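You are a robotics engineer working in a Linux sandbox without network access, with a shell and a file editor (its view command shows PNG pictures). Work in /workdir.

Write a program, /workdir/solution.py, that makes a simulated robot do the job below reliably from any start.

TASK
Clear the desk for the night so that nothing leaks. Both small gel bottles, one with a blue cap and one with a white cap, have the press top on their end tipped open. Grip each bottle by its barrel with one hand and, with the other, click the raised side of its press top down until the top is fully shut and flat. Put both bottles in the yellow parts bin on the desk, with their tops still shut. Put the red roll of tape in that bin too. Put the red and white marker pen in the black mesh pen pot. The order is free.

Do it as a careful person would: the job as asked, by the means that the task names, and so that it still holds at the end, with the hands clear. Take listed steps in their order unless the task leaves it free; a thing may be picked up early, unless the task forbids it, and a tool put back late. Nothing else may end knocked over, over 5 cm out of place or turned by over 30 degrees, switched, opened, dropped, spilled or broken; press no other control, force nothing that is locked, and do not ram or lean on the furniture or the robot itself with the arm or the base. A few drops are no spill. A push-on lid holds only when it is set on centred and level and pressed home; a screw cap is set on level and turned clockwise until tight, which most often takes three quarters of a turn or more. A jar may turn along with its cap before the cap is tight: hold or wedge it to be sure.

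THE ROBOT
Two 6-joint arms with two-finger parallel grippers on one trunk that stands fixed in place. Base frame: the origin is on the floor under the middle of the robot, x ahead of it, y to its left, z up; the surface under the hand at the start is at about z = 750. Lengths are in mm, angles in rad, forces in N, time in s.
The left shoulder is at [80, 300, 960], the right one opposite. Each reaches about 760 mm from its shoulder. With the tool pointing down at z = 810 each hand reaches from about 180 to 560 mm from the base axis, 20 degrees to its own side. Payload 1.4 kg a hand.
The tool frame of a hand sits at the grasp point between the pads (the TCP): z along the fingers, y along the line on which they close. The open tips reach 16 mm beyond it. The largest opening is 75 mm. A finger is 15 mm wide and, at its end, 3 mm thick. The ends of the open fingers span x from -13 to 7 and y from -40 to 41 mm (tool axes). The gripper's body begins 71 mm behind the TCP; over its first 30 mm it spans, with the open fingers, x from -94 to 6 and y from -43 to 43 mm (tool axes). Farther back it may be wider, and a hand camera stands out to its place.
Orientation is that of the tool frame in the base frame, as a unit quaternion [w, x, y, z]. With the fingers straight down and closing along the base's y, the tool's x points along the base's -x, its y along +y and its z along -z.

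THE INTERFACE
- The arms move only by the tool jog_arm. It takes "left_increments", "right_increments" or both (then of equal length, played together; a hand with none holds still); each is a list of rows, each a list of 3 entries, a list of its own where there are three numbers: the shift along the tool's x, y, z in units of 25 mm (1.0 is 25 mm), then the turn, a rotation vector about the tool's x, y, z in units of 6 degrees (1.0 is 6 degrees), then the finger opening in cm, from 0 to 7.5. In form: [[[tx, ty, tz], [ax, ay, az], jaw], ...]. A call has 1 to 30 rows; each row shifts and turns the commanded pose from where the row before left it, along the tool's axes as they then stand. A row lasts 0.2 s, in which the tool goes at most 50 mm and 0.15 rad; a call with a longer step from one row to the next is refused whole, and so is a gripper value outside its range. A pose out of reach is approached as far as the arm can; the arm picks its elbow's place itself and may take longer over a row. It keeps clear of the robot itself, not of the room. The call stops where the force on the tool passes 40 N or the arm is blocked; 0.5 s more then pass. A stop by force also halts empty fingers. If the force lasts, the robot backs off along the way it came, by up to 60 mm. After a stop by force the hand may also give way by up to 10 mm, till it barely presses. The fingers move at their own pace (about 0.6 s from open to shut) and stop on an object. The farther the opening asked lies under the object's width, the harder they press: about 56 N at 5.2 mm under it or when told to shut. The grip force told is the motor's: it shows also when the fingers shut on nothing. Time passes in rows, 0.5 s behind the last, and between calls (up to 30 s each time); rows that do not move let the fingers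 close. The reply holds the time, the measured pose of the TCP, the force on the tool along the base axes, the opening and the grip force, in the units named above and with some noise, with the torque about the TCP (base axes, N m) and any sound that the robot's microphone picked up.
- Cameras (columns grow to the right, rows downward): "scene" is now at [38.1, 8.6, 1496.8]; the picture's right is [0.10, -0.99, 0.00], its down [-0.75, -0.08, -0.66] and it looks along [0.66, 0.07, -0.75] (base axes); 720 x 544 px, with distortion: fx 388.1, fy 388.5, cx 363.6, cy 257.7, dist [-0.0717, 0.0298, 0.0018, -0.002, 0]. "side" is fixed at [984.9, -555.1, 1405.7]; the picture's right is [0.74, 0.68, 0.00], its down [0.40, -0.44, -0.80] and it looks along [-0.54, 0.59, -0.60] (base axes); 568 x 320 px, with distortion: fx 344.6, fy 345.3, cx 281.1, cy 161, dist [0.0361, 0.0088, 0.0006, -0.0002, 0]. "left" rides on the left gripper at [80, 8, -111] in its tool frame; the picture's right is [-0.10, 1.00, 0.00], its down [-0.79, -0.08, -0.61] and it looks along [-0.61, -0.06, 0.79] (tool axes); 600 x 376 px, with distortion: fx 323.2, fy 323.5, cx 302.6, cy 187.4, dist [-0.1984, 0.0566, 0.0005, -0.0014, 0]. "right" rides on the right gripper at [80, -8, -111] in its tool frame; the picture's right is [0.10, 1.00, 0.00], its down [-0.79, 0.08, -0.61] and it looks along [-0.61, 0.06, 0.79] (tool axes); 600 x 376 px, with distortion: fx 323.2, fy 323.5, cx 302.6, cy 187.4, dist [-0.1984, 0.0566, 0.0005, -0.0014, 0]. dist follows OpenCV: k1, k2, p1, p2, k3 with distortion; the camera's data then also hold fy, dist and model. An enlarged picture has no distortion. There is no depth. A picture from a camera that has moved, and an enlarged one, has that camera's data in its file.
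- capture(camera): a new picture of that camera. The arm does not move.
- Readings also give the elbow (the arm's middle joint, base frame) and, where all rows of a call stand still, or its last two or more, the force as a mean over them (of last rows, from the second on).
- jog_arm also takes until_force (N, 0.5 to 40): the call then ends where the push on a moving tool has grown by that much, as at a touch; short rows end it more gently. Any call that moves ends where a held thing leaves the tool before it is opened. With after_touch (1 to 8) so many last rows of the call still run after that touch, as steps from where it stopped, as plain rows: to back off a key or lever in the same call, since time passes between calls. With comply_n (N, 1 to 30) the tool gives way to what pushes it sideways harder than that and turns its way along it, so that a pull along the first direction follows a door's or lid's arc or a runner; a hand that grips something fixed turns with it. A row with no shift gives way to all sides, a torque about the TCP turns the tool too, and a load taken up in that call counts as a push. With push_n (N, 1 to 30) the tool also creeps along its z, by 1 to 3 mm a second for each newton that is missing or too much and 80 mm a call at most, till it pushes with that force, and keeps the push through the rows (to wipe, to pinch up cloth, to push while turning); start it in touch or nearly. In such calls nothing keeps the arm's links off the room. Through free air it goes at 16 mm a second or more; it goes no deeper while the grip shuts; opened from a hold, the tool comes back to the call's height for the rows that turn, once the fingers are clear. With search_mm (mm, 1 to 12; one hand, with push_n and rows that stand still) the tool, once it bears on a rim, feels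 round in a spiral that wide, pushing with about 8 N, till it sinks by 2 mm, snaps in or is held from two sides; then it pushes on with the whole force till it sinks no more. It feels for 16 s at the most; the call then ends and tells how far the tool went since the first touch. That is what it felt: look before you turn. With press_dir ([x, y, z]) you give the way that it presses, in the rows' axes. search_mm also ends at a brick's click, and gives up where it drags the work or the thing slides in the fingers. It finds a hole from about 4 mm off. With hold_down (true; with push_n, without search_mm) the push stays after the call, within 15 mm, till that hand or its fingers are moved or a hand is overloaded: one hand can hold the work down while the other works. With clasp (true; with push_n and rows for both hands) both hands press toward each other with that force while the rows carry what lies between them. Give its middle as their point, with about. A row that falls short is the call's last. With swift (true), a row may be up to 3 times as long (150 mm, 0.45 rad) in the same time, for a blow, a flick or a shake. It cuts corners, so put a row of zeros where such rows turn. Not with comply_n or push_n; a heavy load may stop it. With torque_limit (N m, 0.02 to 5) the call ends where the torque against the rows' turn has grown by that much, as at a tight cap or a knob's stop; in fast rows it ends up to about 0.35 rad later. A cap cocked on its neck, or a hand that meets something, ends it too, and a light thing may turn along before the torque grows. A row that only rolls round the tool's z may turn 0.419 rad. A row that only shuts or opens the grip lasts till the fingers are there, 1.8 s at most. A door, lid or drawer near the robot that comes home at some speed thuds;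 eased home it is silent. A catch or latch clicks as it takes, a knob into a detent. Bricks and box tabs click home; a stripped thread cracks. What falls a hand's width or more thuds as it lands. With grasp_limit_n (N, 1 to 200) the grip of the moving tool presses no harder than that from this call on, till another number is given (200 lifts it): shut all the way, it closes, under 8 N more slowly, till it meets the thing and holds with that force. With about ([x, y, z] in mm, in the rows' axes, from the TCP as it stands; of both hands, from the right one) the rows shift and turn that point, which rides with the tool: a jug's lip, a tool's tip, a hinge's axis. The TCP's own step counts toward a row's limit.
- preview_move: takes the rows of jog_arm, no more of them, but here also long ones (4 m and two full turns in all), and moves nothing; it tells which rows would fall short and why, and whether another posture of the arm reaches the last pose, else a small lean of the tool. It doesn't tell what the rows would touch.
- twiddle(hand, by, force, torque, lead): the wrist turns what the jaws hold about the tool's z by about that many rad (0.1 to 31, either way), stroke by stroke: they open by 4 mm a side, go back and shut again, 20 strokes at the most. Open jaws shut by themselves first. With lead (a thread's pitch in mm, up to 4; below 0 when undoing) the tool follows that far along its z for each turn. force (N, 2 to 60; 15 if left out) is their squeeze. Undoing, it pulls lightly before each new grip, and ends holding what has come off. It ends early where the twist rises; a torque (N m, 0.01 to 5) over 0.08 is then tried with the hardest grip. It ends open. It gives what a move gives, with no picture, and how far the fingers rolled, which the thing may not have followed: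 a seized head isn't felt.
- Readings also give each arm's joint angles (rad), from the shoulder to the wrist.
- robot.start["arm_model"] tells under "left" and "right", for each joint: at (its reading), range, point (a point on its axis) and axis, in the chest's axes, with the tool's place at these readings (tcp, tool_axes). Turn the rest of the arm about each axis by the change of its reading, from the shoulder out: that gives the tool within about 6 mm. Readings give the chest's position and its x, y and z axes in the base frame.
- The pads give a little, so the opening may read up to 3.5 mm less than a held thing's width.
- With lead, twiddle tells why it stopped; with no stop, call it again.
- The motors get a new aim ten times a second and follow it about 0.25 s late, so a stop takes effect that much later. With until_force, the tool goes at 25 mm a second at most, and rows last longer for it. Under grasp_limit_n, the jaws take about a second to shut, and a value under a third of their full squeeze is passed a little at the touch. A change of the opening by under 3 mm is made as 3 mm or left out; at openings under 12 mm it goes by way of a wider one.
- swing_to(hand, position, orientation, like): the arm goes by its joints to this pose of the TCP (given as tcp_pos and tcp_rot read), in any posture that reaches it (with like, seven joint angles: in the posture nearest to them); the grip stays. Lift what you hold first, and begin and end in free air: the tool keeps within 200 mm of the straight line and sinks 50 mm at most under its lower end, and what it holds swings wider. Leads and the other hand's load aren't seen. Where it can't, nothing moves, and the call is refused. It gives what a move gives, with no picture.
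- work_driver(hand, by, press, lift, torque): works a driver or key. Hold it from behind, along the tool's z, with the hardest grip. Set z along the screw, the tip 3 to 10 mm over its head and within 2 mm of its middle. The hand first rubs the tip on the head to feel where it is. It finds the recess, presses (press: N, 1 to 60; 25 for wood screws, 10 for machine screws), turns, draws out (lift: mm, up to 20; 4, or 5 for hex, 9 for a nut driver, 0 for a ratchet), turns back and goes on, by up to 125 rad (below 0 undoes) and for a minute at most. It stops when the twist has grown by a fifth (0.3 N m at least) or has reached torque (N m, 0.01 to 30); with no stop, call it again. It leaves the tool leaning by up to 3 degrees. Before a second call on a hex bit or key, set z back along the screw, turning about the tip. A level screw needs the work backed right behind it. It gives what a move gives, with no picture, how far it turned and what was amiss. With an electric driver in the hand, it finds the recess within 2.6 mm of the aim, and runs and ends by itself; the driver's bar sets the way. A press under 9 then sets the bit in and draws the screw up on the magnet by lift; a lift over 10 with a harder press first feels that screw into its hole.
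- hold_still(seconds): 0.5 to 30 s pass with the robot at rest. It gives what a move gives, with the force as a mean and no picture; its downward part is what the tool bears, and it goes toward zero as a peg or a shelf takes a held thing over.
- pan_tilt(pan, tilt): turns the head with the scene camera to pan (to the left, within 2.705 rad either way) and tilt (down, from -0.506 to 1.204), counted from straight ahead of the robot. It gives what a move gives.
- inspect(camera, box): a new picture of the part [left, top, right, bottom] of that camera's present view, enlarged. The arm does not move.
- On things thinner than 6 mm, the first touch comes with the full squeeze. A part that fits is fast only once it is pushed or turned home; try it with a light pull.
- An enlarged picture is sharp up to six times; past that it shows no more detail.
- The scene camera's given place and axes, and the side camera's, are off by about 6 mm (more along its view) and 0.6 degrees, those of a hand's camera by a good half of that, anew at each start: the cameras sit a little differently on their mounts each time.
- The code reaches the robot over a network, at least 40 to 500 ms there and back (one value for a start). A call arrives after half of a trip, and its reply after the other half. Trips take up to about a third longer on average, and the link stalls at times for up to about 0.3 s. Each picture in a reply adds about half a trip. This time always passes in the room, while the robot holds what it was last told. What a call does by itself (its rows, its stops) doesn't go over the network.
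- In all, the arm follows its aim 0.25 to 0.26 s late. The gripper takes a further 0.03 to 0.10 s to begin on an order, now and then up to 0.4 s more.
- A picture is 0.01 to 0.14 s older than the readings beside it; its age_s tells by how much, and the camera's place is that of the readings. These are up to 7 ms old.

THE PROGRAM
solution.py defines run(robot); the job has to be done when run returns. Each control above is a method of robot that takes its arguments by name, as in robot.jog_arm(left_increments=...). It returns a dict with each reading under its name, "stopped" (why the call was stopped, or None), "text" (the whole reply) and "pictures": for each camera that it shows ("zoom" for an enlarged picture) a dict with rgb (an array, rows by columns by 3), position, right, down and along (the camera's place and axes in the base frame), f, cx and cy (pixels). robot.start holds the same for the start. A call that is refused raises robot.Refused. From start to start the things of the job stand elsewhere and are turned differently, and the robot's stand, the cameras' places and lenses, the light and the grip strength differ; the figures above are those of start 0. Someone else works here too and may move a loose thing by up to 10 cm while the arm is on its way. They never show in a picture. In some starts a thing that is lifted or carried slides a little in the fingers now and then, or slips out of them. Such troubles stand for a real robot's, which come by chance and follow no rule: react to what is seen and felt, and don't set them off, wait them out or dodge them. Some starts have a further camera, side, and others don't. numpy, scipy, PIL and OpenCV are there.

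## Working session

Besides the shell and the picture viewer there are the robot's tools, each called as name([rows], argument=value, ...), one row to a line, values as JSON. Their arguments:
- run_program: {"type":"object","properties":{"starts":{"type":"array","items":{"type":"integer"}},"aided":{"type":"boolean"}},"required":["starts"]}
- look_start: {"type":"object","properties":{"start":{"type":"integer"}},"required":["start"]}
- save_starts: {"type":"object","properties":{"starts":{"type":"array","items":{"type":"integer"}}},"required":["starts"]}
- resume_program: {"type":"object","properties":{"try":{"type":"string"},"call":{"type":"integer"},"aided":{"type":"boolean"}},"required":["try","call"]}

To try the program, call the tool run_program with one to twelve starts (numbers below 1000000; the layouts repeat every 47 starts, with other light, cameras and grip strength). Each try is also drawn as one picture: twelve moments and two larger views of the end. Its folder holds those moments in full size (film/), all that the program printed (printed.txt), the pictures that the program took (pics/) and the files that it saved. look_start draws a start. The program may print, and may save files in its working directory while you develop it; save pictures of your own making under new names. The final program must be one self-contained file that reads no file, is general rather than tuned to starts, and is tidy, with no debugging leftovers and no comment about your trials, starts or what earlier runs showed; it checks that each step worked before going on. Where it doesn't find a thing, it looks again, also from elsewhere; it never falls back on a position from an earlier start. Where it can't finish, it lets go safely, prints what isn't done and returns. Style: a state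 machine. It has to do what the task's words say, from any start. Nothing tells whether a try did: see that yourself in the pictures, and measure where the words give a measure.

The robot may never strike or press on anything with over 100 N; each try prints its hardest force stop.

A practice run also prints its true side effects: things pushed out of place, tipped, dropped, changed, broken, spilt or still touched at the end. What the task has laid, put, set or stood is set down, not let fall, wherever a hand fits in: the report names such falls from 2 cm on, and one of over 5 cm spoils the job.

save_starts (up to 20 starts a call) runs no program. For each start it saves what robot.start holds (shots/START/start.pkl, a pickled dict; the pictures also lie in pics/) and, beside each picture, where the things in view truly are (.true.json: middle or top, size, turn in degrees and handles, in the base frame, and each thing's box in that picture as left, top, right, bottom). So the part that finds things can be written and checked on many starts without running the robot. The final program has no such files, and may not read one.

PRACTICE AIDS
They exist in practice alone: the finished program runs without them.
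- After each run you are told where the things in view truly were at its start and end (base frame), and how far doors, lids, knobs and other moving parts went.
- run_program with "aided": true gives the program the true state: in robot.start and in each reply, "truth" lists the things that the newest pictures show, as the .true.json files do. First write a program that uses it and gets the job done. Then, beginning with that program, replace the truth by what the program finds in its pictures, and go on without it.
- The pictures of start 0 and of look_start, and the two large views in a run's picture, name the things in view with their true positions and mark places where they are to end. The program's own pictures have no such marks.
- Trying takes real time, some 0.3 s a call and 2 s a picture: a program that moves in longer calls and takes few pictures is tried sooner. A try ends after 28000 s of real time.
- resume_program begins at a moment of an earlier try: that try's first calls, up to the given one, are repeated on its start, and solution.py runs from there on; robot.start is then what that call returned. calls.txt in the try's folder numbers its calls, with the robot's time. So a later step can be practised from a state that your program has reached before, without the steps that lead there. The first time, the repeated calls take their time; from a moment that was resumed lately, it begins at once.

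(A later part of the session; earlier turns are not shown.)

```bash
cd /workdir; cat src/g_job.py | head -420
```

```text
# ------------------------------------------------------------ what to do next

GOOD_ENOUGH = 170.0
LEAST_FALL, MOST_FALL = 12.0, 38.0
MIDDLE = np.array([440.0, 0.0])
FOOTPRINT = defaultdict(lambda: np.zeros((1, 3)), marker=np.outer([-55, 0, 55], [1, 0, 0]),
                        bin=np.array([[x, y, 0] for x in (-45, 45) for y in (-90, 0, 90)]))
CLEAR_OF = {"bottle": 47.0, "tape": 59.0, "marker": 48.0, "pot": 68.0, "bin": 68.0}


def cheapest(plans):
    """The cheapest of the plans, or None if none is possible."""
    return min((plan for plan in plans if plan and plan.cost < IMPOSSIBLE), key=lambda plan: plan.cost, default=None)


def displacement(pose, poses):
    """How far poses are shifted and turned from a pose on the desk."""
    return distance_from(pose[:2, 3], poses), np.abs(wrap(yaw_of(poses) - yaw_of(pose)))


def overreach(side, flat, poses):
    """By how much poses of the bin are too far for an arm to set a flat or an upright thing on its floor."""
    far = distance_from(shoulder(side), poses)
    askew = np.arccos(np.clip(((poses[..., :2, 3] - shoulder(side)[:2]) * poses[..., :2, 1]).sum(-1) / far, -1, 1))
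    return far - np.interp(askew, [0.5, 1.05, 1.5], [660, 620, 585] if flat else [715, 690, 670])


@contextmanager
def supposing(poses):
    """Plan for a while as if things had these poses."""
    actual = {thing: thing.pose for thing in poses}
    for thing in poses:
        thing.pose = poses[thing]
    yield
    for thing in poses:
        thing.pose = actual[thing]


def astray(container):
    shift, turn = displacement(container.home, container.pose)
    return shift > 40 or turn > 0.44


class Strategy:
    """Chooses the next Move, Slide or Station from the state of things."""

    def __init__(self, world, planner):
        self.world, self.planner, self.arms = world, planner, list(world.arms.values())
        self.tape, self.marker, self.pot, self.bin = (world.things[name] for name in ("tape", "marker", "pot", "bin"))
        self.bottles = [world.things["blue bottle"], world.things["white bottle"]]
        self.most_fall = LEAST_FALL

    def goal(self, thing):
        """The container that a thing is ready to go into, if any."""
        if thing.is_container or (thing.kind == "bottle" and not thing.shut):
            return None
        return self.pot if thing is self.marker else self.bin

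    def stowed(self, thing):
        return thing.inside is not None and thing.inside is self.goal(thing)

    def left_to_do(self):
        tasks = [f"shut the {bottle.name}" for bottle in self.bottles if not bottle.shut]
        tasks += [f"put the {thing.name} away" for thing in (*self.bottles, self.tape, self.marker)
                  if not self.stowed(thing)]
        return tasks + [f"put the {box.name} back" for box in (self.bin, self.pot)
                        if box.pose is not None and astray(box)]

    def next_plan(self):
        return next(filter(None, self.options()), None)

    def options(self):
        """Plans for the open tasks, most urgent first; None where a task can't be done just now."""
        for arm in self.arms:
            if arm.load:
                yield self.placing(arm)
                return
        known = [thing for thing in self.world.standing() if not self.stowed(thing)]
        bottles = sorted((bottle for bottle in self.bottles if bottle in known),
                         key=lambda bottle: (not bottle.shut, distance_from(MIDDLE, bottle.pose)))
        if self.bin in known and self.tape in known:
            yield self.stowing(self.tape)
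        for bottle in bottles:
            if not bottle.shut:
                plan = self.shutting(bottle)
                if not (plan and plan.cost < GOOD_ENOUGH) and self.bin in known and astray(self.bin):
                    yield self.putting_back(self.bin)
                yield plan
            elif self.bin in known:
                yield self.stowing(bottle)
        strays = [box for box in (self.bin, self.pot) if box in known and astray(box)]
        if strays and self.marker in known:
            with supposing({box: box.home for box in strays}):
                boxed_in = not self.fetching(self.marker)
            yield boxed_in and self.fetching(self.marker)
        for box in strays:
            yield self.putting_back(box)
        if self.marker in known and self.pot in known:
            yield self.stowing(self.marker)

    def spot_for(self, thing, extra_fall=0.0):
        return InPot(self.pot) if thing is self.marker else InBin(self.bin, self.most_fall + extra_fall)

    def moving(self, thing, spot, ignore=()):
        """The best move of a thing to a spot; further holds are tried only if the usual one is poor."""
        best = None
        for hold in holds_for(thing):
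            if not (best and best.cost < GOOD_ENOUGH / 2):
                best = cheapest([best, *(self.planner.move(arm, thing, hold, spot, ignore=ignore) for arm in self.arms)])
        return best

    def placing(self, arm):
        """Where a thing that is in the hand can go: into its container, or else onto the desk."""
        thing, goal = arm.load, self.goal(arm.load)
        spots = [self.spot_for(thing, 6.0)] if goal and goal.pose is not None else []
        moves = (self.planner.move(arm, thing, thing.hold, spot, 2) for spot in [*spots, self.handy(thing, arm.side)])
        return next((move for move in moves if move.cost < IMPOSSIBLE), None)

    def loose(self, but):
        """The things that could be moved out of the way, the handiest first."""
        return [thing for thing in (self.marker, self.tape, *self.bottles, self.pot, self.bin)
                if thing.pose is not None and not thing.inside and thing is not but]

    def stowing(self, thing):
        """Into the container at once, by way of the middle of the desk, or after fetching the bin."""
        spot = self.spot_for(thing)
        direct = self.moving(thing, spot)
        if direct and direct.cost < GOOD_ENOUGH:
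            return direct
        first = self.fetching(thing)
        if not (direct or first):
            return self.freeing(thing)
        if thing.tip:
            return direct or first
        best = cheapest([direct, first and thing.handled < 6 and self.relayed(first, spot)])
        if spot.container is self.bin and self.bin.handled < 6 and not (best and best.cost < GOOD_ENOUGH + 50):
            return self.fetching_bin(thing) or best
        return best

    def handy(self, thing, side):
        """The middle of the desk, where both arms reach, and this one easily."""
        def wish(poses):
            way = unit(poses[:, :2, 3] - shoulder(side)[:2])
            across = (way * poses[:, :2, 1]).sum(1) * (thing.kind == "marker")
            cap_away = (way * poses[:, :2, 2]).sum(1)
            return 0.3 * distance_from(MIDDLE + [0, 70 * SIDE[side]], poses) + 40 * across ** 2 + 40 * cap_away
        return OnDesk(self.world, wish)

    def fetching(self, thing, ignore=()):
        """The best move of a thing to a handy place for the arm that is nearer to its container."""
        container = self.pot if thing is self.marker else self.bin
        side = "left" if container.pose is None or container.pose[1, 3] > 0 else "right"
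        return self.moving(thing, self.handy(thing, side), ignore)

    def relayed(self, first, spot):
        """A first move, priced by the move to the spot that could follow it."""
        with supposing({first.thing: first.rest}):
            second = self.moving(first.thing, spot)
        return second and first._replace(cost=second.cost + 50)

    def freeing(self, thing):
        """Clear away what keeps the hands from gripping a thing."""
        near = [other for other in self.loose(thing) if distance_from(thing.pose[:2, 3], other.pose) < 250]
        for blockers in [*combinations(near, 1), *combinations(near, 2)]:
            move = self.fetching(thing, blockers)
            plan = move and self.clearing(blockers[0], [
                moved_balls(np.array([move.take, move.before]), hand_balls(move.arm.side, move.hold.open))])
            if plan:
                return plan
        return None

    def fetching_bin(self, thing):
        """Slide the bin nearer, to where the thing can be set on its floor."""
        def too_far(poses):
            return np.array([overreach(side, thing is self.tape, poses) for side in SIDE])

        now = too_far(self.bin.pose).min()
        relay = np.array([[np.clip(distance_from(shoulder(side), thing.pose) - 540, 0, 60) / 2] for side in SIDE])
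        for allowed in sorted({min(12, now - 30), min(75, now - 30)}):
            def wish(poses):
                far = too_far(poses)
                return barrier(far.min(0) - allowed, 5) + (1.5 * np.maximum(far - min(0, now - 55), 0) + relay).min(0)

            plan = self.sliding(self.bin, wish)
            if plan:
                return plan
        return None

    def putting_back(self, container):
        def wish(poses):
            shift, turn = displacement(container.home, poses)
            return 3 * shift + 250 * turn + barrier(np.maximum(shift - 32, 100 * (turn - 0.37)), 10)
        return self.sliding(container, wish)

    def sliding(self, container, wish):
        """Slide a container, or first clear away what blocks it."""
        def slide(arms, ignore):
            return cheapest(self.planner.slide(arm, container, wish, ignore) for arm in arms)

        others = self.loose(container)
        plan = slide(self.arms, [])
        unblocked = not plan and slide(self.arms, others)
        for blockers in [*combinations(others, 1), *combinations(others, 2)] if unblocked else []:
            later = slide([unblocked.arm], blockers)
            plan = later and self.clearing(blockers[0], [
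                moved_balls(later.track, BALLS[container.kind]),
                moved_balls(later.hand, hand_balls(later.arm.side, later.hold.open))])
            if plan:
                break
        return plan

    def clearing(self, thing, swept):
        """Get a thing out of the way of these sets of balls."""
        if thing.handled >= 4:
            return None
        swept = np.concatenate([balls.reshape(-1, 4) for balls in swept])
        swept = cKDTree(swept[swept[:, 2] < DESK + 2 * REST_HEIGHT[thing.kind] + 40, :2])

        def wish(poses):
            room = swept.query(carry(poses, FOOTPRINT[thing.kind])[..., :2], distance_upper_bound=90)[0].min(1)
            return barrier(CLEAR_OF[thing.kind] - room, 5) + 0.1 * distance_from(thing.pose[:2, 3], poses)

        if thing.is_container:
            return cheapest(self.planner.slide(arm, thing, wish) for arm in self.arms)
        away = self.moving(thing, InPot(self.pot)) if thing is self.marker and self.pot.pose is not None else None
        return away or self.moving(thing, OnDesk(self.world, wish))

    def shutting(self, bottle):
        """Hold and press where the bottle stands, or first take it to where both hands can."""
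        stay = None if bottle.tip or bottle.inside else cheapest(self.planner.station(arm, bottle) for arm in self.arms)
        if stay and (stay.cost < GOOD_ENOUGH or bottle.handled >= 3):
            return stay
        if bottle.handled >= 8:
            return None
        stations = [self.planner.station(arm, bottle, lambda poses: 0.05 * distance_from(bottle.pose[:2, 3], poses))
                    for arm in self.arms]
        moves = []
        for station in stations:
            if station.cost < (stay.cost - 50 if stay else IMPOSSIBLE):
                spot = OnDesk(self.world, lambda poses: 0, [*station.stand[:2, 3], yaw_of(station.stand), 0], 0)
                move = self.moving(bottle, spot)
                moves.append(move and move._replace(cost=move.cost + station.cost))
        plan = cheapest(moves) or stay
        if plan is None and cheapest(stations):
            plan = self.fetching(bottle) or self.freeing(bottle)
        return plan
```

```bash
cd /workdir; cat src/f_plan.py
```

```text
# ----------------------------------------------------------------- planning

IMPOSSIBLE = 1000.0
APPROACH = 55.0
PRESS_LEVERS = (8.5, 12.0, 5.5)

# A way to hold a thing: the opening before the grip and after it, the squeeze, and the width while it is held.
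Hold = namedtuple("Hold", "name open free squeeze least most")
BY_CAP = Hold("cap", 48.0, 38.0, 20.0, 19.0, 27.0)
BY_FACES = Hold("barrel", 50.0, 50.0, 12.0, 20.0, 31.0)
BY_FLANKS = Hold("flanks", 60.0, 52.0, 20.0, 31.0, 42.0)
BY_WALL = Hold("wall", 40.0, 35.0, 25.0, 10.0, 19.0)
ACROSS = Hold("across", 75.0, 75.0, 20.0, 55.0, 66.0)
BY_SHAFT = Hold("shaft", 42.0, 36.0, 25.0, 13.0, 22.0)
BY_RIM = {"bin": Hold("rim", 44.0, 30.0, 50.0, 0.8, 16.0), "pot": Hold("rim", 30.0, 20.0, 20.0, 0.5, 9.0)}

# A pick and place: the tool at and before the grip, at and above the release, and the thing at rest.
Move = namedtuple("Move", "arm thing hold cost take before spot put above rest")
# A slide over the desk: the tool at and before the pinch, and the tool and the container on the way.
Slide = namedtuple("Slide", "arm thing hold cost take before hand track")
# A place to shut a bottle: the holding tool at and before the grip, the bottle's pose, the pressing tool's axes.
Station = namedtuple("Station", "arm thing hold cost take before stand turn")


def holds_for(thing):
    if thing.held:
        return [thing.hold]
    return {"bottle": [BY_CAP, BY_FLANKS][:1 + abs(thing.tip)], "tape": [BY_WALL, ACROSS], "marker": [BY_SHAFT]}[thing.kind]


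def park_pose(arm):
    return frame([380, 400 * SIDE[arm.side], 1060], pointing(0.26 * SIDE[arm.side], 0.61))


def search(cost, bounds, rng, first=12000, rounds=7, brood=10, hints=()):
    """Random search that closes in on the cheapest parameters; returns them and their cost."""
    low, high = np.array(bounds, float).T
    trials = rng.uniform(low, high, (first, len(low)))
    trials[:1 + len(hints)] = np.clip([(low + high) / 2, *hints], low, high)
    costs = cost(trials)
    for i in range(rounds):
        best = np.argsort(costs)[:20]
        parents = np.repeat(trials[best], brood, 0)
        change = rng.normal(size=parents.shape) * (rng.random(parents.shape) < 0.5)
        children = np.clip(parents + change * (high - low) * 0.13 * 0.78 ** i, low, high)
        trials, costs = np.vstack([trials[best], children]), np.r_[costs[best], cost(children)]
    best = costs.argmin()
    return trials[best:best + 1], float(costs[best])


def barrier(lack, slope):
    """No cost while nothing is lacking, else prohibitive and growing."""
    return np.where(lack > 0, IMPOSSIBLE + slope * lack, 0.0)


def staged(cheap, dear, most=350):
    """Add a slow cost to the best candidates of a quick one; the rest count as impossible."""
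    chosen = np.argsort(cheap)[:most]
    chosen = chosen[cheap[chosen] < IMPOSSIBLE]
    total = cheap + 4 * IMPOSSIBLE
    if len(chosen):
        total[chosen] = cheap[chosen] + dear(chosen)
    return total


def way_out(pose, upward, length, count):
    """Poses on a straight line away from tool poses, between backward (0) and upward (1)."""
    way = unit(upward[:, None] * UP - (1 - upward[:, None]) * pose[:, :3, 2])
    along = np.linspace(0, 1, count)[:, None] * (way * np.reshape(length(way), (-1, 1)))[:, None]
    return shifted(pose[:, None], along)


def lowest(pose, balls):
    return (pose[..., 2, :3] @ balls[:, :3].T - balls[:, 3]).min(-1) + pose[..., 2, 3]


def rim_of(container):
    return DESK + 2 * REST_HEIGHT[container.kind] if container else DESK


def refined(q):
    """Sequences of postures (..., steps, 6) with a further posture in each gap."""
    twice = np.repeat(q, 2, -2)
    return (twice[..., 1:, :] + twice[..., :-1, :]) / 2


def tilt_of(pose):
    return np.arccos(np.clip(pose[..., 2, 2], -1, 1))


class Planner:
    """Finds poses and paths that keep the joints in range and the arms off everything."""

    def __init__(self, world):
        self.world = world
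        self.rng = np.random.default_rng(0)
        self.found = defaultdict(list)

    def search_again(self, task, cost, bounds, *effort):
        """A search that also tries what was found for the same kind of task before."""
        x, price = search(cost, bounds, self.rng, *effort, hints=self.found[task][-12:])
        self.found[task].append(x[0])
        return x, price

    @staticmethod
    def joint_cost(arm, q):
        """Cost of sequences of postures (..., steps, 6) for coming near a joint's end."""
        room = arm.room(q).min(-1)
        return barrier(-room, 500) + 120 * np.maximum(0.2 - room, 0)

    def gaps(self, balls, skip=(), near=(), other=None, hollow=()):
        """Clearances of ball sets (..., n, 4): desk, trunk, the other arm if given, things, clutter.

        Things that are near by intent need less room; containers count as solid unless they are named as hollow.
        """
        shape, flat = balls.shape[:-1], balls.reshape(-1, 4)
        low = np.flatnonzero(flat[:, 2] - flat[:, 3] < DESK + 170)
        some = flat[low]
        bottom = some[:, 2] - some[:, 3]

        def least(chosen, distance):
            full = np.full(len(flat), ROOMY)
            full[chosen] = np.minimum(distance, ROOMY)
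            return full.reshape(shape).min(-1)

        gaps = [least(low, 2 * (bottom - DESK) + 12), least(slice(None), trunk_gap(flat))]
        if other:
            theirs = other.balls(other.q, other.width)
            close = np.flatnonzero(((flat[:, :3] > theirs[:, :3].min(0) - 130)
                                    & (flat[:, :3] < theirs[:, :3].max(0) + 130)).all(1))
            between = (cdist(flat[close, :3], theirs[:, :3]) - theirs[:, 3]).min(1) - flat[close, 3]
            gaps.append(least(close, between - 14))
        for thing in self.world.standing():
            if thing not in skip:
                distance = distance_to((PRISMS if thing in hollow else SOLIDS)[thing.kind], thing.pose, some)
                gaps.append(least(low, distance + 6 * (thing in near)))
        gaps.append(least(low, np.maximum(self.world.clutter[map_cells(some)] - some[:, 3],
                                          bottom - DESK - CLUTTER_HEIGHT)))
        return np.stack(gaps, -1)

    @staticmethod
    def crowding(gaps, need=6.0):
        """Cost of clearances (..., steps, obstacles); clutter is only guessed, so it forbids nothing."""
        tight = ((ROOMY - np.maximum(gaps, 0)) / 6) ** 2
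        return (barrier(need - gaps[..., :-1].min((-1, -2)), 10) + tight.max(-2).sum(-1) + tight.mean(-2).sum(-1)
                + 8 * np.clip(5 - gaps[..., -1].min(-1), 0, 25))

    @staticmethod
    def body(arm, q, jaw, thing=None, grip=None):
        """Balls of an arm and of the thing that it holds, whose pose in the tool frame is grip."""
        if thing is None:
            return arm.balls(q, jaw)
        held = arm.pose_at(q) @ (thing.grip if grip is None else grip)
        return np.concatenate([arm.balls(q, jaw), moved_balls(held, BALLS[thing.kind])], -2)

    # ---- free paths

    def path(self, arm, goal):
        """A joint path to the goal posture through two points on the way."""
        start, load, jaw = arm.q, arm.load, max(arm.width, arm.jaw)
        travel = np.linalg.norm(np.diff(arm.balls(np.linspace(start, goal, 6), jaw)[..., :3], axis=0), axis=-1)
        count = int(np.clip(travel.sum(0).max() / 75, 2, 12))

        def postures(x):
            corners = np.linspace(start, goal, 4) + np.pad(x.reshape(-1, 2, 6), ((0, 0), (1, 1), (0, 0)))
            part = np.arange(1, count + 1)[:, None] / count
            return (corners[:, :-1, None] + np.diff(corners, axis=1)[:, :, None] * part).reshape(len(x), -1, 6)

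        def cost(x):
            q = postures(x)
            ends = min(arm.room(np.array([start, goal])).min(), 0)
            cheap = barrier(ends - 0.005 - arm.room(q).min(-1), 500) + 6 * (x * x).sum(1) ** 0.5
            if load and load.kind == "bottle":
                tilts = tilt_of(arm.pose_at(q) @ load.grip)
                cheap += 150 * np.maximum(tilts.max(1) - np.maximum(tilts[:, 0], tilts[:, -1]) - 0.2, 0)

            def dear(i):
                gaps = self.gaps(self.body(arm, q[i], jaw, load), other=arm.other)
                return self.crowding(np.minimum(gaps + relief, ROOMY), 8.0) + 3 * np.mean(
                    ((ROOMY - np.minimum(gaps, ROOMY)) / 6) ** 2, 1).sum(-1)
            return staged(cheap, dear, 60)

        end_gaps = self.gaps(self.body(arm, np.array([start, goal]), jaw, load), other=arm.other)
        steps = np.arange(1, 3 * count + 1)[:, None]
        relief = np.maximum(np.maximum(ROOMY - end_gaps[0], 0) * 0.5 ** (steps - 1),
                            np.maximum(ROOMY - end_gaps[1], 0) * 0.5 ** (3 * count - steps))
        best = np.zeros((1, 12))
        price = cost(best)[0]
        spread = np.tile([0.25, 0.55, 0.55, 0.55, 0.35, 0.4], 2)
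        for scale in (0.5, 1.0, 1.5):
            if price < (12 if scale == 0.5 else 150):
                break
            x, new_price = search(cost, np.outer(spread * scale, [-1, 1]), self.rng, 120, 5, 3)
            if new_price < price:
                best, price = x, new_price
        if price >= IMPOSSIBLE:
            raise Trouble(f"no free path for the {arm.side} arm")
        return postures(best)[0]

    def escape(self, arm):
        """A pose a short, straight way up and away from whatever a hand is near."""
        def poses(x):
            way = unit(np.c_[x[:, :2], np.ones(len(x))])
            return shifted(arm.pose, way[:, None] * np.linspace(10, 60, 6)[:, None])

        def cost(x):
            q = arm.joints_for(poses(x))
            gaps = self.gaps(self.body(arm, q, arm.width, arm.load), other=arm.other, hollow=self.world.standing())
            return ((np.maximum(15 - gaps[..., :-1], 0) ** 2).sum((1, 2)) + 5 * (x * x).sum(1)
                    + barrier(-0.03 - arm.room(q).min(1), 500))
        return poses(search(cost, [(-1.5, 1.5)] * 2, self.rng, 150, 2, 3)[0])[0, -1]

    def aside(self, arm):
        """A posture high at the arm's own side, in which its load leans about as it does now."""
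        def postures(x):
            turn = spin("z", x[:, 3]) @ arm.pose[:3, :3] @ spin("y", x[:, 4])
            return arm.joints_for(frame(park_pose(arm)[:3, 3] + x[:, :3], turn))[:, None]

        def cost(x):
            q = postures(x)
            cheap = self.joint_cost(arm, q) + np.linalg.norm(x * [1, 1, 1, 60, 400], axis=1) / 10
            return staged(cheap, lambda i: self.crowding(self.gaps(self.body(arm, q[i], arm.width, arm.load))), 100)

        bounds = [(-60, 160), (-90, 90), (-120, 20), (-3.3, 3.3), (-0.7, 0.7)]
        return postures(search(cost, bounds, self.rng, 3000, 4)[0])[0, 0]

    def fits(self, move):
        """Whether a held thing can be taken straight from above to the release pose of a corrected move."""
        arm, way = move.arm, move.above[:3, 3] - move.put[:3, 3]
        q = arm.joints_for(shifted(move.put, np.linspace(0, 1, 9)[:, None] * way))
        gaps = self.gaps(self.body(arm, q, move.hold.free, move.thing), hollow=[move.spot.container])
        return arm.room(q).min() > -0.025 and gaps[:, :-1].min() > 3

    # ---- grips

    @staticmethod
    def grips(thing, hold, x):
        """Tool poses that grip a thing, and their cost, from four numbers between -1 and 1."""
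        a, b, c, d = x.T
        if thing.kind == "tape":
            pitch = 0.38 + 0.38 * b
            turn = pointing(3.3 * a, pitch)
            rim = thing.pose[:3, 3] + 9.5 * UP + 23.5 * (hold is BY_WALL) * np.sign(c)[:, None] * turn[:, :, 1]
            at_rim = np.c_[np.interp(pitch, [0, 0.35, 0.75], [-4.9, -2.4, -1.0]), 0 * pitch,
                           np.interp(pitch, [0, 0.35], [2.0, 4.5])]
            pose = frame(rim - (turn @ at_rim[..., None])[..., 0], turn)
            cost = 12 * pitch ** 2 + 40 * (hold is ACROSS)
        elif thing.kind == "bottle" and not thing.tip:
            pitch = 0.4 + 0.95 * b
            height = 35 + 16 * np.cos(pitch) + 7 * np.abs(np.sin(pitch))
            pose, cost = thing.pose @ frame(height[:, None] * UP, pointing(3.3 * a, pitch)), 6 * pitch ** 2
        else:
            if thing.kind == "marker":
                axis = thing.pose[:3, 0] * np.where(d > 0, 1, -1)[:, None]
                along = 16 + 32 * np.abs(d)
                pitch, cost = 0.3 + 0.7 * b, 0.3 * np.abs(along - 36)
            else:
                axis = thing.pose[:3, 2] * np.ones((len(x), 1))
                along = 45 + 0 * d if hold is BY_CAP else -8 + 20 * d
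                pitch, cost = 1.0 * b, 0 * d
            lean = 0.2 * a
            heading = np.arctan2(-axis[:, 1], -axis[:, 0])
            turn = spin("z", heading) @ spin("x", lean) @ pointing(0 * a, pitch, np.pi * (c > 0))
            pose = frame(thing.pose[:3, 3] + axis * along[:, None] - turn @ [0, 0, 6.0], turn)
            cost = cost + 10 * pitch ** 2 + 900 * lean ** 2
        fingers = hand_balls("left", hold.open)[:30]
        rise = np.maximum(DESK + 1 - lowest(pose, fingers), 0)
        return shifted(pose, rise[:, None] * UP), cost + barrier(rise - 6, 10)

    def move(self, arm, thing, hold, spot, effort=1, ignore=()):
        """Plan to take a thing, unless it is held already, to a spot."""
        shape = BALLS[thing.kind]
        reach = rim_of(thing.inside) + 25 - thing.pose[2, 3] if thing.inside else APPROACH

        def build(x):
            if thing.held:
                take, cost = np.repeat((thing.pose @ inverse(thing.grip))[None], len(x), 0), 0.0
            else:
                take, cost = self.grips(thing, hold, x[:, :4])
            grip = inverse(take) @ thing.pose
            rest, rest_cost = spot.poses(thing, x[:, 6:], grip)
            depth = np.maximum(rim_of(spot.container) + 14 - lowest(rest, shape), 35)
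            come = way_out(take, 0.6 * x[:, 4], lambda way: reach / np.maximum(way[:, 2], 0.65 if thing.inside else 1), 4)
            leave = way_out(rest @ inverse(grip), x[:, 5], lambda way: depth / np.maximum(way[:, 2], 0.65), 9)
            return come, leave, grip, rest, cost + rest_cost

        def cost(x):
            come, leave, grip, _, cheap = build(x)
            q_come = arm.joints_for(np.concatenate([come, shifted(come[:, :1], 30 * UP)], 1))
            q_leave = arm.joints_for(leave)
            cheap = cheap + self.joint_cost(arm, q_leave) + (0 if thing.held else self.joint_cost(arm, q_come))
            cheap += barrier(rim_of(spot.container) + 10 - lowest(leave[:, -1] @ grip, shape), 10)

            def dear(i):
                leaving = self.body(arm, q_leave[i], hold.free, thing, grip[i, None])
                total = self.crowding(self.gaps(leaving, [thing], hollow=[spot.container]))
                total += barrier(4 - self.gaps(leaving[:, -1], [thing])[:, :-1].min(1), 10)
                if not thing.held:
                    total += self.crowding(self.gaps(arm.balls(q_come[i, :4], hold.open), ignore, [thing], None, [thing.inside]))
                    as_read = arm_balls(arm.side, q_come[i, 0] - arm.offsets, hold.open)
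                    total += barrier(2 - trunk_gap(as_read.reshape(-1, 4)).reshape(len(i), -1).min(1), 10)
                return total
            return staged(cheap, dear)

        bounds = [(-1, 1)] * 4 + [(0, 1), (0.2, 1)] + spot.bounds(thing)
        x, price = self.search_again((arm, hold, type(spot)), cost, bounds, 12000 * effort, 6 + 2 * effort, 10 * effort)
        come, leave, _, rest, _ = build(x)
        return Move(arm, thing, hold, price, come[0, 0], come[0, -1], spot, leave[0, 0], leave[0, -1], rest[0])

    def slide(self, arm, thing, wish, ignore=()):
        """Plan to pinch the rim of a container and slide it to where wish(poses) is least.

        A wall that is pinched askew swings into line with the fingers as they close.
        """
        hold, part = BY_RIM[thing.kind], np.linspace(0, 1, 7)[:, None]
        skip = [thing, *ignore, *(other for other in self.world.standing() if other.inside is thing)]

        def build(x):
            if thing.kind == "bin":
                back = np.abs(x[:, 0]) < 0.33
                rim = np.where(back[:, None], np.c_[42 * x[:, 1], 111 + 0 * back],
                               np.c_[71 * np.sign(x[:, 0]), 88 * x[:, 1]])
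                heading = np.where(back, 0, np.pi / 2) + np.pi * (x[:, 2] > 0)
                askew = np.sign(x[:, 11]) * np.maximum(np.abs(x[:, 11]) - 0.4, 0) * ~back
                cost = 12.0 * back + 150 * np.abs(askew)
            else:
                rim = 39 * np.c_[np.cos(3.3 * x[:, 0]), np.sin(3.3 * x[:, 0])]
                heading, askew, cost = 3.3 * x[:, 0] + np.pi / 2 + np.pi * (x[:, 2] > 0), 0 * x[:, 0], 0.0
            height = REST_HEIGHT[thing.kind] - x[:, 12] + 16 * np.cos(x[:, 3]) + 7 * np.sin(x[:, 3])
            pinch = frame(np.c_[rim, height], pointing(heading, x[:, 3]))
            take = thing.pose @ frame(pinch[:, :3, 3], pointing(heading + askew, x[:, 3]))
            lined_up = take @ inverse(pinch)
            start = np.c_[lined_up[:, :2, 3], askew + yaw_of(thing.pose)]
            end = x[:, 5:8] + [*thing.pose[:2, 3], yaw_of(thing.pose)]
            steps = start[:, None] + (end - start)[:, None] * part + 4 * part * (1 - part) * x[:, None, 8:11]
            track = resting(thing.kind, steps[..., 2], steps)
            cost += (20 - x[:, 12]) ** 2 + np.linalg.norm(np.diff(steps * [1, 1, 90], axis=1), axis=-1).sum(1) / 8
            return way_out(take, x[:, 4], lambda way: 45, 3), track, pinch, cost

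        def cost(x):
            come, track, pinch, cheap = build(x)
            hand = track @ pinch[:, None]
            leave = shifted(hand[:, -1:], (come[:, -1, :3, 3] - come[:, 0, :3, 3])[:, None])
            q = arm.joints_for(np.concatenate([come, hand, leave], 1))
            cheap = cheap + self.joint_cost(arm, q) + wish(track[:, -1])

            def dear(i):
                total = self.crowding(self.gaps(arm.balls(q[i, :3], hold.open), ignore, [thing], hollow=[thing]))
                total += self.crowding(self.gaps(arm.balls(refined(q[i, 3:]), hold.open), skip))
                walls = refined(moved_balls(track[i], BALLS[thing.kind]).swapaxes(1, 2)).swapaxes(1, 2)
                total += self.crowding((self.gaps(walls, skip) + relief)[..., 1:])
                return total + self.world.off_desk(thing.kind, track[i]).max(1)
            return staged(cheap, dear, 200)

        relief = np.maximum(8 - self.gaps(moved_balls(thing.pose, BALLS[thing.kind]), skip), 0)
        bounds = [(-1, 1)] * 3 + [(0.2, 1.3), (0.4, 1), (-260, 260), (-260, 260), (-1.2, 1.2),
                                  (-70, 70), (-70, 70), (-0.4, 0.4), (-1.1, 1.1), (13, 21)]
        x, price = self.search_again((arm, thing), cost, bounds, 40000, 12)
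        come, track, pinch, _ = build(x)
        return Slide(arm, thing, hold, price, come[0, 0], come[0, -1], track[0] @ pinch[0], track[0])

    def viewpoint(self, arm, target, wish):
        """Plan a posture high over the things from which the hand's camera sees a point."""
        def build(x):
            axes = pointing(x[:, 0], np.pi / 2 - x[:, 1], x[:, 2])
            camera = frame(target - axes[:, :, 2] * x[:, 3:4], axes @ spin("x", -x[:, 4]))
            return camera, arm.joints_for(camera @ inverse(arm.mount))

        def cost(x):
            camera, q = build(x)
            cheap = self.joint_cost(arm, q[:, None]) + wish(camera, q) + x[:, 3] / 12

            def dear(i):
                balls = arm.balls(q[i, None], WIDEST_JAW)
                low = (balls[:, 0, :, 2] - balls[:, 0, :, 3]).min(1)
                return self.crowding(self.gaps(balls, other=arm.other), 25.0) + barrier(DESK + 150 - low, 5)
            return staged(cheap, dear, 200)

        x, price = search(cost, [(-3.3, 3.3), (0.5, 1.45), (-3.3, 3.3), (260, 460), (0.05, 0.3)], self.rng, 8000, 5)
        if price >= IMPOSSIBLE:
            raise Trouble(f"the {arm.side} hand has no way to look there")
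        return build(x)[1][0]

    def station(self, holder, bottle, wish=None):
        """Plan a barrel grip and a press, where the bottle stands or, given a wish, on a new place.

        The long edge of the shut fingertips is laid across the raised rim of the top, its outer end a little lower.
        """
        presser = holder.other

        def build(x):
            stand = resting("bottle", x[:, 9], x[:, 7:10]) if wish else np.repeat(bottle.pose[None], len(x), 0)
            take = stand @ frame(x[:, 2:3] * UP, pointing(np.pi * (x[:, 0] > 0), x[:, 1], np.pi))
            outward = np.sign(x[:, 3] + 1e-9)
            turn = (spin("z", yaw_of(stand) + outward * np.pi / 2 + x[:, 4]) @ spin("y", outward * x[:, 10])
                    @ spin("x", np.pi + outward * np.where(x[:, 0] > 0, -x[:, 5], x[:, 5])))
            return stand, way_out(take, 0.5 * x[:, 6], lambda way: APPROACH, 3), self.press_pose(stand, turn)

        def cost(x):
            stand, come, press = build(x)
            q_hold = holder.joints_for(come)
            q_press = presser.joints_for(shifted(press[:, None], np.outer([-8, 10, 45], UP)))
            cheap = self.joint_cost(holder, q_hold) + self.joint_cost(presser, q_press)
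            cheap += 60 * x[:, 4] ** 2 + 30 * (x[:, 5] - 0.6) ** 2 + 900 * (x[:, 10] - 0.08) ** 2
            cheap += 0.1 * np.maximum(distance_from(shoulder(presser.side), stand) - 430, 0)
            cheap += sum(70 * (arm is holder) * (distance_from(place, stand) < 50) for arm, place in bottle.failed_at)
            if wish:
                cheap += wish(stand) + self.world.off_desk("bottle", stand)

            def dear(i):
                pressing = presser.balls(q_press[i], 0)
                total = self.crowding(self.gaps(holder.balls(q_hold[i], BY_FACES.open), [bottle]))
                total += self.crowding(self.gaps(pressing, [bottle]))
                total += self.crowding(self.gaps(moved_balls(stand[i, None], BALLS["bottle"]), [bottle])[..., 1:], 12.0)
                lack = (np.array([14, 24, 24]) - gap_between(pressing, holder.balls(q_hold[i, :1], 25))).max(1)
                aim = q_press[i, 0] - presser.offsets + PRESS_FORCE * presser.bend(q_press[i, 0])
                held = arm_balls(holder.side, q_hold[i, 0] - holder.offsets, 25)
                total += 4 * np.maximum(14 - gap_between(arm_balls(presser.side, aim, 0), held), 0)
                return total + barrier(lack, 10) + 3 * np.maximum(lack + 12, 0)
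            return staged(cheap, dear, 200)

        bounds = [(-1, 1), (0.65, 1.0), (0, 17), (-1, 1), (-0.5, 0.5), (0.6, 1.1), (0, 1),
                  (300, 640), (-230, 260), (-3.3, 3.3), (0.0, 0.22)]
        x, price = self.search_again(holder, cost, bounds, 60000 if wish else 6000, 9)
        stand, come, press = build(x)
        return Station(holder, bottle, BY_FACES, price, come[0, 0], come[0, -1], stand[0], press[0, :3, :3])

    @staticmethod
    def press_pose(stand, turn, lever=PRESS_LEVERS[0]):
        """The tool pose in which the end of the lower finger touches a top that lies flat."""
        tip = turn[..., 0] * 0.5 - turn[..., 1] * 3.5 * np.sign(turn[..., 2:, 1]) + turn[..., 2] * 14
        return frame(carry(stand, np.array([[0, lever, CAP_TOP]]))[..., 0, :] - tip, turn)


class InBin:
    """Anywhere on the floor of the bin; flat things may be let go aslant, no higher than most_fall."""

    def __init__(self, container, most_fall):
        self.container, self.most_fall = container, most_fall

    def bounds(self, thing):
        return [(-50, 50), (-95, 95), (-3.3, 3.3), (-0.7, 0.7), (-0.7, 0.7), (0, self.most_fall), (-1, 1)]

    def poses(self, thing, x, grip):
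        tip = thing.tip * (x[:, 6] > 0)
        flat = (tip != 0) | (thing.kind == "tape")
        rest = resting(thing.kind, x[:, 2], carry(self.container.pose, x[:, :3] * [1, 1, 0]), tip, CONTAINER_FLOOR)
        pose = frame(rest[:, :3, 3], spin("x", x[:, 3] * flat) @ spin("y", x[:, 4] * flat) @ rest[:, :3, :3])
        fall = (CONTAINER_FLOOR + x[:, 5] - lowest(pose, BALLS[thing.kind])) * flat
        return shifted(pose, fall[:, None] * UP), 4 * fall + barrier(fall - self.most_fall - 0.5, 10)


class InPot:
    """Standing on the floor of the pot, with the end far from the fingers down."""

    def __init__(self, container):
        self.container = container

    def bounds(self, thing):
        return [(-14, 14), (-14, 14), (-3.3, 3.3), (-0.3, 0.3), (-0.3, 0.3)]

    def poses(self, thing, x, grip):
        up_end = np.sign(inverse(grip)[:, 0, 3])
        turn = spin("x", x[:, 3]) @ spin("y", x[:, 4]) @ spin("z", x[:, 2]) @ spin("y", -up_end * np.pi / 2)
        pose = frame(self.container.pose[:3, 3] + np.c_[x[:, :2], 0 * x[:, 0]], turn)
        pose[:, 2, 3] += CONTAINER_FLOOR + 2 - lowest(pose, BALLS[thing.kind])
        return pose, 60 * (x[:, 3] ** 2 + x[:, 4] ** 2)


class OnDesk:
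    """Resting on a free part of the desk; wish(poses) prices the places."""

    def __init__(self, world, wish, around=(480, 50, 0, 0), spread=(260, 330, 3.3, 1)):
        self.world, self.wish, self.container = world, wish, None
        self.around, self.spread = np.array(around, float), np.array(spread, float)

    def bounds(self, thing):
        return list(zip(self.around - self.spread, self.around + self.spread))

    def poses(self, thing, x, grip):
        tip = thing.tip * (x[:, 3] > 0)
        pose = resting(thing.kind, x[:, 2], x[:, :3], tip)
        return pose, self.wish(pose) + self.world.off_desk(thing.kind, pose) + 150 * np.abs(tip)
```

```bash
cd /workdir; cat src/h_run.py
```

```text
# ------------------------------------------------------------ state machine

HEAD = {"pan": 0.15, "tilt": 0.95}
DESK_QUARTERS = np.array([[450, -170, DESK], [450, 220, DESK], [680, -160, DESK], [680, 200, DESK]])
SURE_OF_LABELS = 0.22
MOST_SEARCHES, MOST_TROUBLES, MOST_STEPS = 3, 16, 60


class Job:
    """The states of the job; each does one step, checks it and returns the next state."""

    def __init__(self, robot):
        self.robot, self.world = robot, World(robot)
        self.arms, self.things = list(self.world.arms.values()), list(self.world.things.values())
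        self.planner = Planner(self.world)
        self.strategy = Strategy(self.world, self.planner)
        self.plan = self.scene = None
        self.steps = self.dead_ends = 0

    # ---- seeing

    def picture(self, camera, points=None):
        """A view from a camera, enlarged round the points if they are given."""
        if points is None:
            return self.world.view(self.robot.capture(camera=camera)["pictures"][camera], camera)
        whole = self.scene if camera == "scene" else self.world.hand_view(self.world.arms[camera])
        pixels = np.clip(whole.project(points), 0, whole.size)
        half = whole.size * np.clip((np.ptp(pixels, axis=0) / whole.size).max(), 1 / 6, 1) / 2
        middle = np.clip((pixels.min(0) + pixels.max(0)) / 2, half, whole.size - half)
        box = np.r_[middle - half, middle + half].astype(int).tolist()
        return self.world.view(self.robot.inspect(camera=camera, box=box)["pictures"]["zoom"], camera)

    def close_up(self, camera, thing, margin):
        margin += 100 * (thing.kind == "bin")
        return self.picture(camera, thing.pose[:3, 3] + block(*[(-margin, margin)] * 2, (-45, 60)))

    def overview(self):
        return self.picture("scene", block((190, 860), (-450, 450), (DESK, DESK + 60)))

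    def all_in_place(self, view, wanted=None):
        """Learn from a view; the head takes a closer look at whatever is missed, or wanted and hidden."""
        self.world.observe(view)
        unseen = {thing: thing.missed for thing in self.world.on_desk()
                  if thing.false_alarms < 2 and (thing.missed or (thing is wanted and not thing.seen))}
        for thing, missed in unseen.items():
            self.world.observe(self.close_up("scene", thing, 150))
            thing.doubted |= thing.missed or (thing is wanted and missed and not thing.seen)
        return not any(thing.doubted for thing in self.things)

    def trace(self, thing):
        """Find a thing again that seems to have moved."""
        before = thing.pose
        view = self.close_up("scene", thing, 160)
        self.world.observe(view)
        if self.world.find(view, thing, before[:3, 3], 135):
            if thing.is_container and not thing.touched:
                thing.home = thing.pose @ inverse(before) @ thing.home
        elif not thing.seen:
            self.world.lose(thing)
        if thing.pose is not None:
            thing.false_alarms = (thing.false_alarms + 1) * (displacement(before, thing.pose)[0] < 8)

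    def find_missing(self, view, centre, radius):
        for thing in sorted(self.missing(), key=lambda thing: -WIDTH[thing.kind]):
            if self.world.find(view, thing, centre, radius) and thing.home is None:
                thing.home = thing.pose

    def missing(self):
        return [thing for thing in self.things if thing.pose is None and not thing.inside]

    def unread(self):
        return [bottle for bottle in self.strategy.bottles if bottle.pose is not None and not bottle.tip
                and not bottle.shut and bottle.readings < 5 and bottle.certainty() < SURE_OF_LABELS]

    # ---- moving

    def travel(self, arm, pose):
        arm.follow(self.planner.path(arm, arm.joints_for(pose)))

    def park(self, arm):
        if arm.load:
            arm.follow(self.planner.path(arm, self.planner.aside(arm)))
        elif arm.miss(park_pose(arm)) > 40:
            self.travel(arm, park_pose(arm))

    def look_from(self, arm, point, wish=lambda cameras, q: 80 * cameras[:, 2, 2]):
        """Take the open hand to where its camera sees a point, from above unless wish says otherwise."""
        q = self.planner.viewpoint(arm, point, wish)
        arm.jaw = WIDEST_JAW
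        arm.follow(self.planner.path(arm, q))

    def nearest_arms(self, point):
        return sorted(self.arms, key=lambda arm: np.linalg.norm(shoulder(arm.side) - point))

    def check_hold(self):
        arm, hold = self.plan.arm, self.plan.hold
        if not hold.least < arm.width < hold.most:
            raise Trouble(f"the {arm.side} hand does not hold the {self.plan.thing.name}")

    # ---- states: getting to know the desk

    def survey(self):
        first_views = [self.world.view(self.robot.start["pictures"][arm.side], arm.side) for arm in self.arms]
        self.robot.pan_tilt(**HEAD)
        self.scene = self.picture("scene")
        for arm in self.arms:
            arm.relax()
            arm.follow(arm.joints_for(np.array([shifted(arm.pose, 35 * UP), park_pose(arm)])))
        self.find_missing(self.overview(), *WORK_AREA)
        for first in first_views:
            self.world.observe(first, fingers=True)
        return self.calibrate

    def calibrate(self):
        """Let each hand look at the things from a few sides, which shows how its joints are off."""
        for arm in self.arms:
            postures = [arm.first_read]
            for _ in range(2):
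                places = np.array([thing.pose[:3, 3] for thing in self.world.standing()] + [[*MIDDLE, DESK]])
                weights = np.exp(-np.linalg.norm(places - shoulder(arm.side), axis=1) / 150)

                def wish(cameras, q):
                    x, y, z = np.moveaxis(carry(inverse(cameras), places), -1, 0)
                    framed = (np.abs(x) < 0.7 * z) & (y > -0.45 * z) & (y < -0.02 * z)
                    sameness = sum(np.exp(-(((q - other) / 0.8) ** 2).sum(1) / 2) for other in postures)
                    return 60 * sameness - 25 * np.minimum((framed * 350 / np.maximum(z, 300)).sum(1), 3.5)

                self.look_from(arm, np.average(places, 0, weights), wish)
                postures.append(arm.q)
                view = self.picture(arm.side)
                self.world.observe(view, fingers=True)
                self.find_missing(view, *WORK_AREA)
            self.park(arm)
        return self.review

    def review(self):
        """With both hands out of the way, see whether all is still where it is thought to be."""
        for arm in self.arms:
            self.park(arm)
        view = self.overview()
        self.all_in_place(view)
        for thing in self.things:
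            if thing.doubted and thing in self.world.standing():
                self.trace(thing)
            thing.doubted = thing.touched = False
        if not any(thing.handled for thing in self.things):
            self.world.settle(view)
        return self.choose

    def search(self):
        """Look for missing things with the head, then with the hands from over the bin and the desk."""
        for thing in self.missing():
            thing.searches += 1
        for place in DESK_QUARTERS:
            if self.missing():
                view = self.picture("scene", place + block((-150, 150), (-220, 220), (0, 90)))
                self.world.observe(view)
                self.find_missing(view, place, 240)
        boxes = [thing for thing in self.world.standing() if thing.is_container]
        for box, place in [*((box, box.pose[:3, 3]) for box in boxes), *((None, place) for place in DESK_QUARTERS)]:
            if self.missing():
                arm = self.nearest_arms(place)[0]
                self.look_from(arm, place)
                view = self.picture(arm.side)
                self.world.observe(view)
                self.find_missing(view, place, 280)
                for thing in self.missing():
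                    if box and box is self.strategy.goal(thing) and self.world.glimpse(view, thing, box):
                        thing.inside = box
                self.park(arm)
        return self.review

    def read_labels(self):
        """Look at a bottle from the side; its back label marks the raised side of the top."""
        bottle = self.unread()[0]
        bottle.readings += 1
        if bottle.readings == 1:
            return self.choose if self.all_in_place(self.close_up("scene", bottle, 40)) else self.review
        barrel = bottle.pose[:3, 3] + np.outer([-25, 0], UP)
        arm = self.nearest_arms(barrel[1])[bottle.readings == 4]

        def wish(cameras, q):
            way = unit(cameras[:, :3, 3] - barrel[1])
            hidden = np.mean([self.world.hidden(bottle, np.tile(point, (len(q), 1)), way) for point in barrel], 0)
            again = sum(np.exp(4 * (way @ other - 1)) for other in bottle.read_from)
            return 200 * hidden + 60 * again - 90 * np.abs(way @ bottle.pose[:3, 1]) + 60 * way[:, 2]

        self.look_from(arm, barrel[1], wish)
        view = self.close_up(arm.side, bottle, 60)
        bottle.read_from.append(unit(view.pose[:3, 3] - barrel[1]))
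        self.all_in_place(view, bottle)
        return self.review

    # ---- states: choosing

    def choose(self):
        self.plan = None
        self.steps += 1
        if self.steps > MOST_STEPS or not self.strategy.left_to_do():
            return self.finish
        if not any(arm.load for arm in self.arms):
            if any(thing.searches < MOST_SEARCHES for thing in self.missing()):
                return self.search
            if self.unread():
                return self.read_labels
        self.plan = self.strategy.next_plan()
        if self.plan:
            self.dead_ends = 0
            return self.transport if self.plan.thing.held else self.approach
        self.dead_ends += 1
        self.strategy.most_fall = min(self.strategy.most_fall + 12, MOST_FALL)
        return self.choose if self.dead_ends < 3 else self.finish

    # ---- states: taking hold

    def approach(self):
        """Bring the hand close, and correct the grip by what its camera sees."""
        plan, thing, arm = self.plan, self.plan.thing, self.plan.arm
        planned = thing.pose
        arm.jaw = plan.hold.open
        self.travel(arm, plan.before)
        if not self.all_in_place(self.picture(arm.side), thing):
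            return self.review
        shift, turn = displacement(planned, thing.pose)
        if shift > 15 or turn > (0.4 if isinstance(plan, Station) else np.inf if thing.is_round else 0.2):
            return self.review
        change = frame(thing.pose[:3, 3] - planned[:3, 3]) if thing.is_round else thing.pose @ inverse(planned)
        self.plan = plan._replace(take=change @ plan.take, before=change @ plan.before)
        return self.grip

    def grip(self):
        plan, thing, arm = self.plan, self.plan.thing, self.plan.arm
        arm.glide(plan.before)
        arm.glide(shifted(plan.take, 26 * unit(plan.before[:3, 3] - plan.take[:3, 3])), 2.0)
        thing.touched, thing.false_alarms = True, 0
        self.world.put(thing, thing.pose, 2.0, 0.02)
        if arm.glide(plan.take, 1.8, 10, free=False) > 8:
            self.world.doubt_arm(arm, 3 * ARM_DRIFT)
            raise Trouble(f"the {arm.side} hand did not get to the {thing.name}")
        arm.fingers(0, plan.hold.squeeze)
        if arm.width < plan.hold.least:
            thing.missed_at.append(thing.pose[:3, 3])
        self.check_hold()
        thing.missed_at = []
        if isinstance(plan, Station):
            return self.press
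        thing.handled += 1
        if isinstance(plan, Slide):
            return self.slide
        arm.load, thing.held, thing.inside = thing, True, None
        thing.hold, thing.grip = plan.hold, inverse(arm.pose) @ thing.pose
        thing.grip[1, 3] = (inverse(plan.take) @ thing.pose)[1, 3]
        arm.glide(shifted(arm.pose, 28 * UP), stride=16, free=False)
        return self.transport

    # ---- states: carrying and sliding

    def transport(self):
        """Carry the thing to above its spot, and correct the spot by what the hand's camera sees."""
        plan, thing, arm, container = self.plan, self.plan.thing, self.plan.arm, self.plan.spot.container
        self.check_hold()
        self.travel(arm, plan.above)
        self.check_hold()
        planned = container and container.pose
        if not self.all_in_place(self.picture(arm.side), container):
            return self.review
        rest = container.pose @ inverse(planned) @ plan.rest if container else plan.rest
        put = rest @ inverse(thing.grip)
        self.plan = plan._replace(rest=rest, put=put, above=put @ inverse(plan.put) @ plan.above)
        return self.set_down if self.planner.fits(self.plan) else self.choose

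    def set_down(self):
        plan, thing, arm, container = self.plan, self.plan.thing, self.plan.arm, self.plan.spot.container
        if container:
            container.touched = True
        arm.glide(plan.above, 2.5)
        arm.glide(shifted(plan.put, 14 * unit(plan.above[:3, 3] - plan.put[:3, 3])), 2.5)
        self.check_hold()
        arm.glide(shifted(plan.put, -1.5 * UP), 4.0, 9, free=False)
        rest = arm.pose @ thing.grip
        arm.fingers(plan.hold.free)
        arm.load = None
        self.world.set_down(thing, rest, container)
        arm.glide(shifted(arm.pose, 24 * unit(plan.above[:3, 3] - plan.put[:3, 3])), stride=13, free=False)
        arm.glide(plan.above, stride=40)
        return self.confirm

    def confirm(self):
        """See that the thing has stayed where it was put."""
        thing, container = self.plan.thing, self.plan.spot.container

        def shows(view):
            self.world.observe(view)
            return thing.seen or bool(container and self.world.glimpse(view, thing, container))

        if not shows(self.picture(self.plan.arm.side)):
            self.park(self.plan.arm)
            if not shows(self.close_up("scene", thing, 100)):
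                self.world.lose(thing)
        return self.review

    def slide(self):
        plan, thing, arm = self.plan, self.plan.thing, self.plan.arm
        grip = inverse(plan.hand[0]) @ plan.track[0]
        try:
            arm.follow(arm.line(plan.hand[1:], 12))
            arm.glide(plan.hand[-1], 4.0, free=False)
            self.check_hold()
        finally:
            pose = arm.pose @ grip
            self.world.put(thing, resting(thing.kind, yaw_of(pose), pose[:3, 3]), 8.0, 0.08)
        arm.relax()
        arm.fingers(plan.hold.free)
        arm.glide(shifted(arm.pose, plan.before[:3, 3] - plan.take[:3, 3]), stride=16, free=False)
        return self.review

    # ---- states: shutting a bottle

    def press(self):
        """One hand holds the barrel; the other clicks the top."""
        plan, bottle, holder, presser = self.plan, self.plan.thing, self.plan.arm, self.plan.arm.other
        across = unit(holder.pose[:3, 1] * [1, 1, 0])
        centred = shifted(bottle.pose, across * (across @ (holder.pose[:3, 3] - bottle.pose[:3, 3])))
        self.world.put(bottle, centred, 2.0, 0.02)

        def over(height, lever=PRESS_LEVERS[0]):
            stand = frame(bottle.pose[:3, 3], centred[:3, :3])
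            return shifted(self.planner.press_pose(stand, plan.turn, lever), height * UP)

        presser.jaw = 0.0
        self.travel(presser, over(45))
        for lever in PRESS_LEVERS:
            presser.glide(over(26))
            self.world.observe(self.close_up(presser.side, bottle, 50))
            presser.glide(over(15, lever), 2.5)
            self.check_hold()
            bottle.shut = presser.press(over(0, lever))
            if bottle.shut:
                return self.let_go
        bottle.votes, bottle.readings = 0 * bottle.votes, 1
        bottle.failed_at.append((holder, bottle.pose[:3, 3]))
        raise Trouble(f"the top of the {bottle.name} did not click")

    def let_go(self):
        holder, presser = self.plan.arm, self.plan.arm.other
        presser.glide(shifted(presser.pose, 40 * UP), stride=21, free=False)
        self.park(presser)
        holder.fingers(self.plan.hold.free)
        holder.glide(self.plan.before, stride=16, free=False)
        return self.review

    # ---- states: trouble and the end

    def back_off(self):
        """Open each hand that carries nothing, and take both away from what they are near."""
        for arm in sorted(self.arms, key=lambda arm: -arm.pose[2, 3]):
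            thing = arm.load
            if thing and not thing.hold.least < arm.width < thing.hold.most:
                arm.load = None
                self.world.lose(thing)
            if arm.pose[2, 3] < DESK + 160:
                arm.relax()
                if not arm.load:
                    arm.fingers(max(arm.jaw, arm.width + 16))
            for _ in range(3):
                if arm.balls(arm.q, arm.width)[:, 2].min() < DESK + 135:
                    arm.glide(self.planner.escape(arm), stride=16, free=False)
            self.park(arm)

    def recover(self):
        """Start over from what is seen."""
        self.back_off()
        if self.plan and not self.plan.thing.inside:
            self.plan.thing.doubted = True
        self.plan = None
        return self.review if self.scene else self.survey

    def finish(self):
        """Set down what is still held, clear the hands, and tell what is not done."""
        with suppress(Trouble, self.robot.Refused):
            self.back_off()
            for arm in [arm for arm in self.arms if arm.load]:
                anywhere = OnDesk(self.world, lambda poses: 0.1 * distance_from(MIDDLE, poses))
                self.plan = self.planner.move(arm, arm.load, arm.load.hold, anywhere, 3)
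                self.travel(arm, self.plan.above)
                self.set_down()
                self.park(arm)
        for task in self.strategy.left_to_do():
            print("not done:", task)


def run(robot):
    job = Job(robot)
    state, troubles = job.survey, 0
    while state:
        try:
            state = state()
        except (Trouble, robot.Refused) as trouble:
            print("trouble:", trouble)
            troubles += 1
            state = job.recover if troubles < MOST_TROUBLES else job.finish
```

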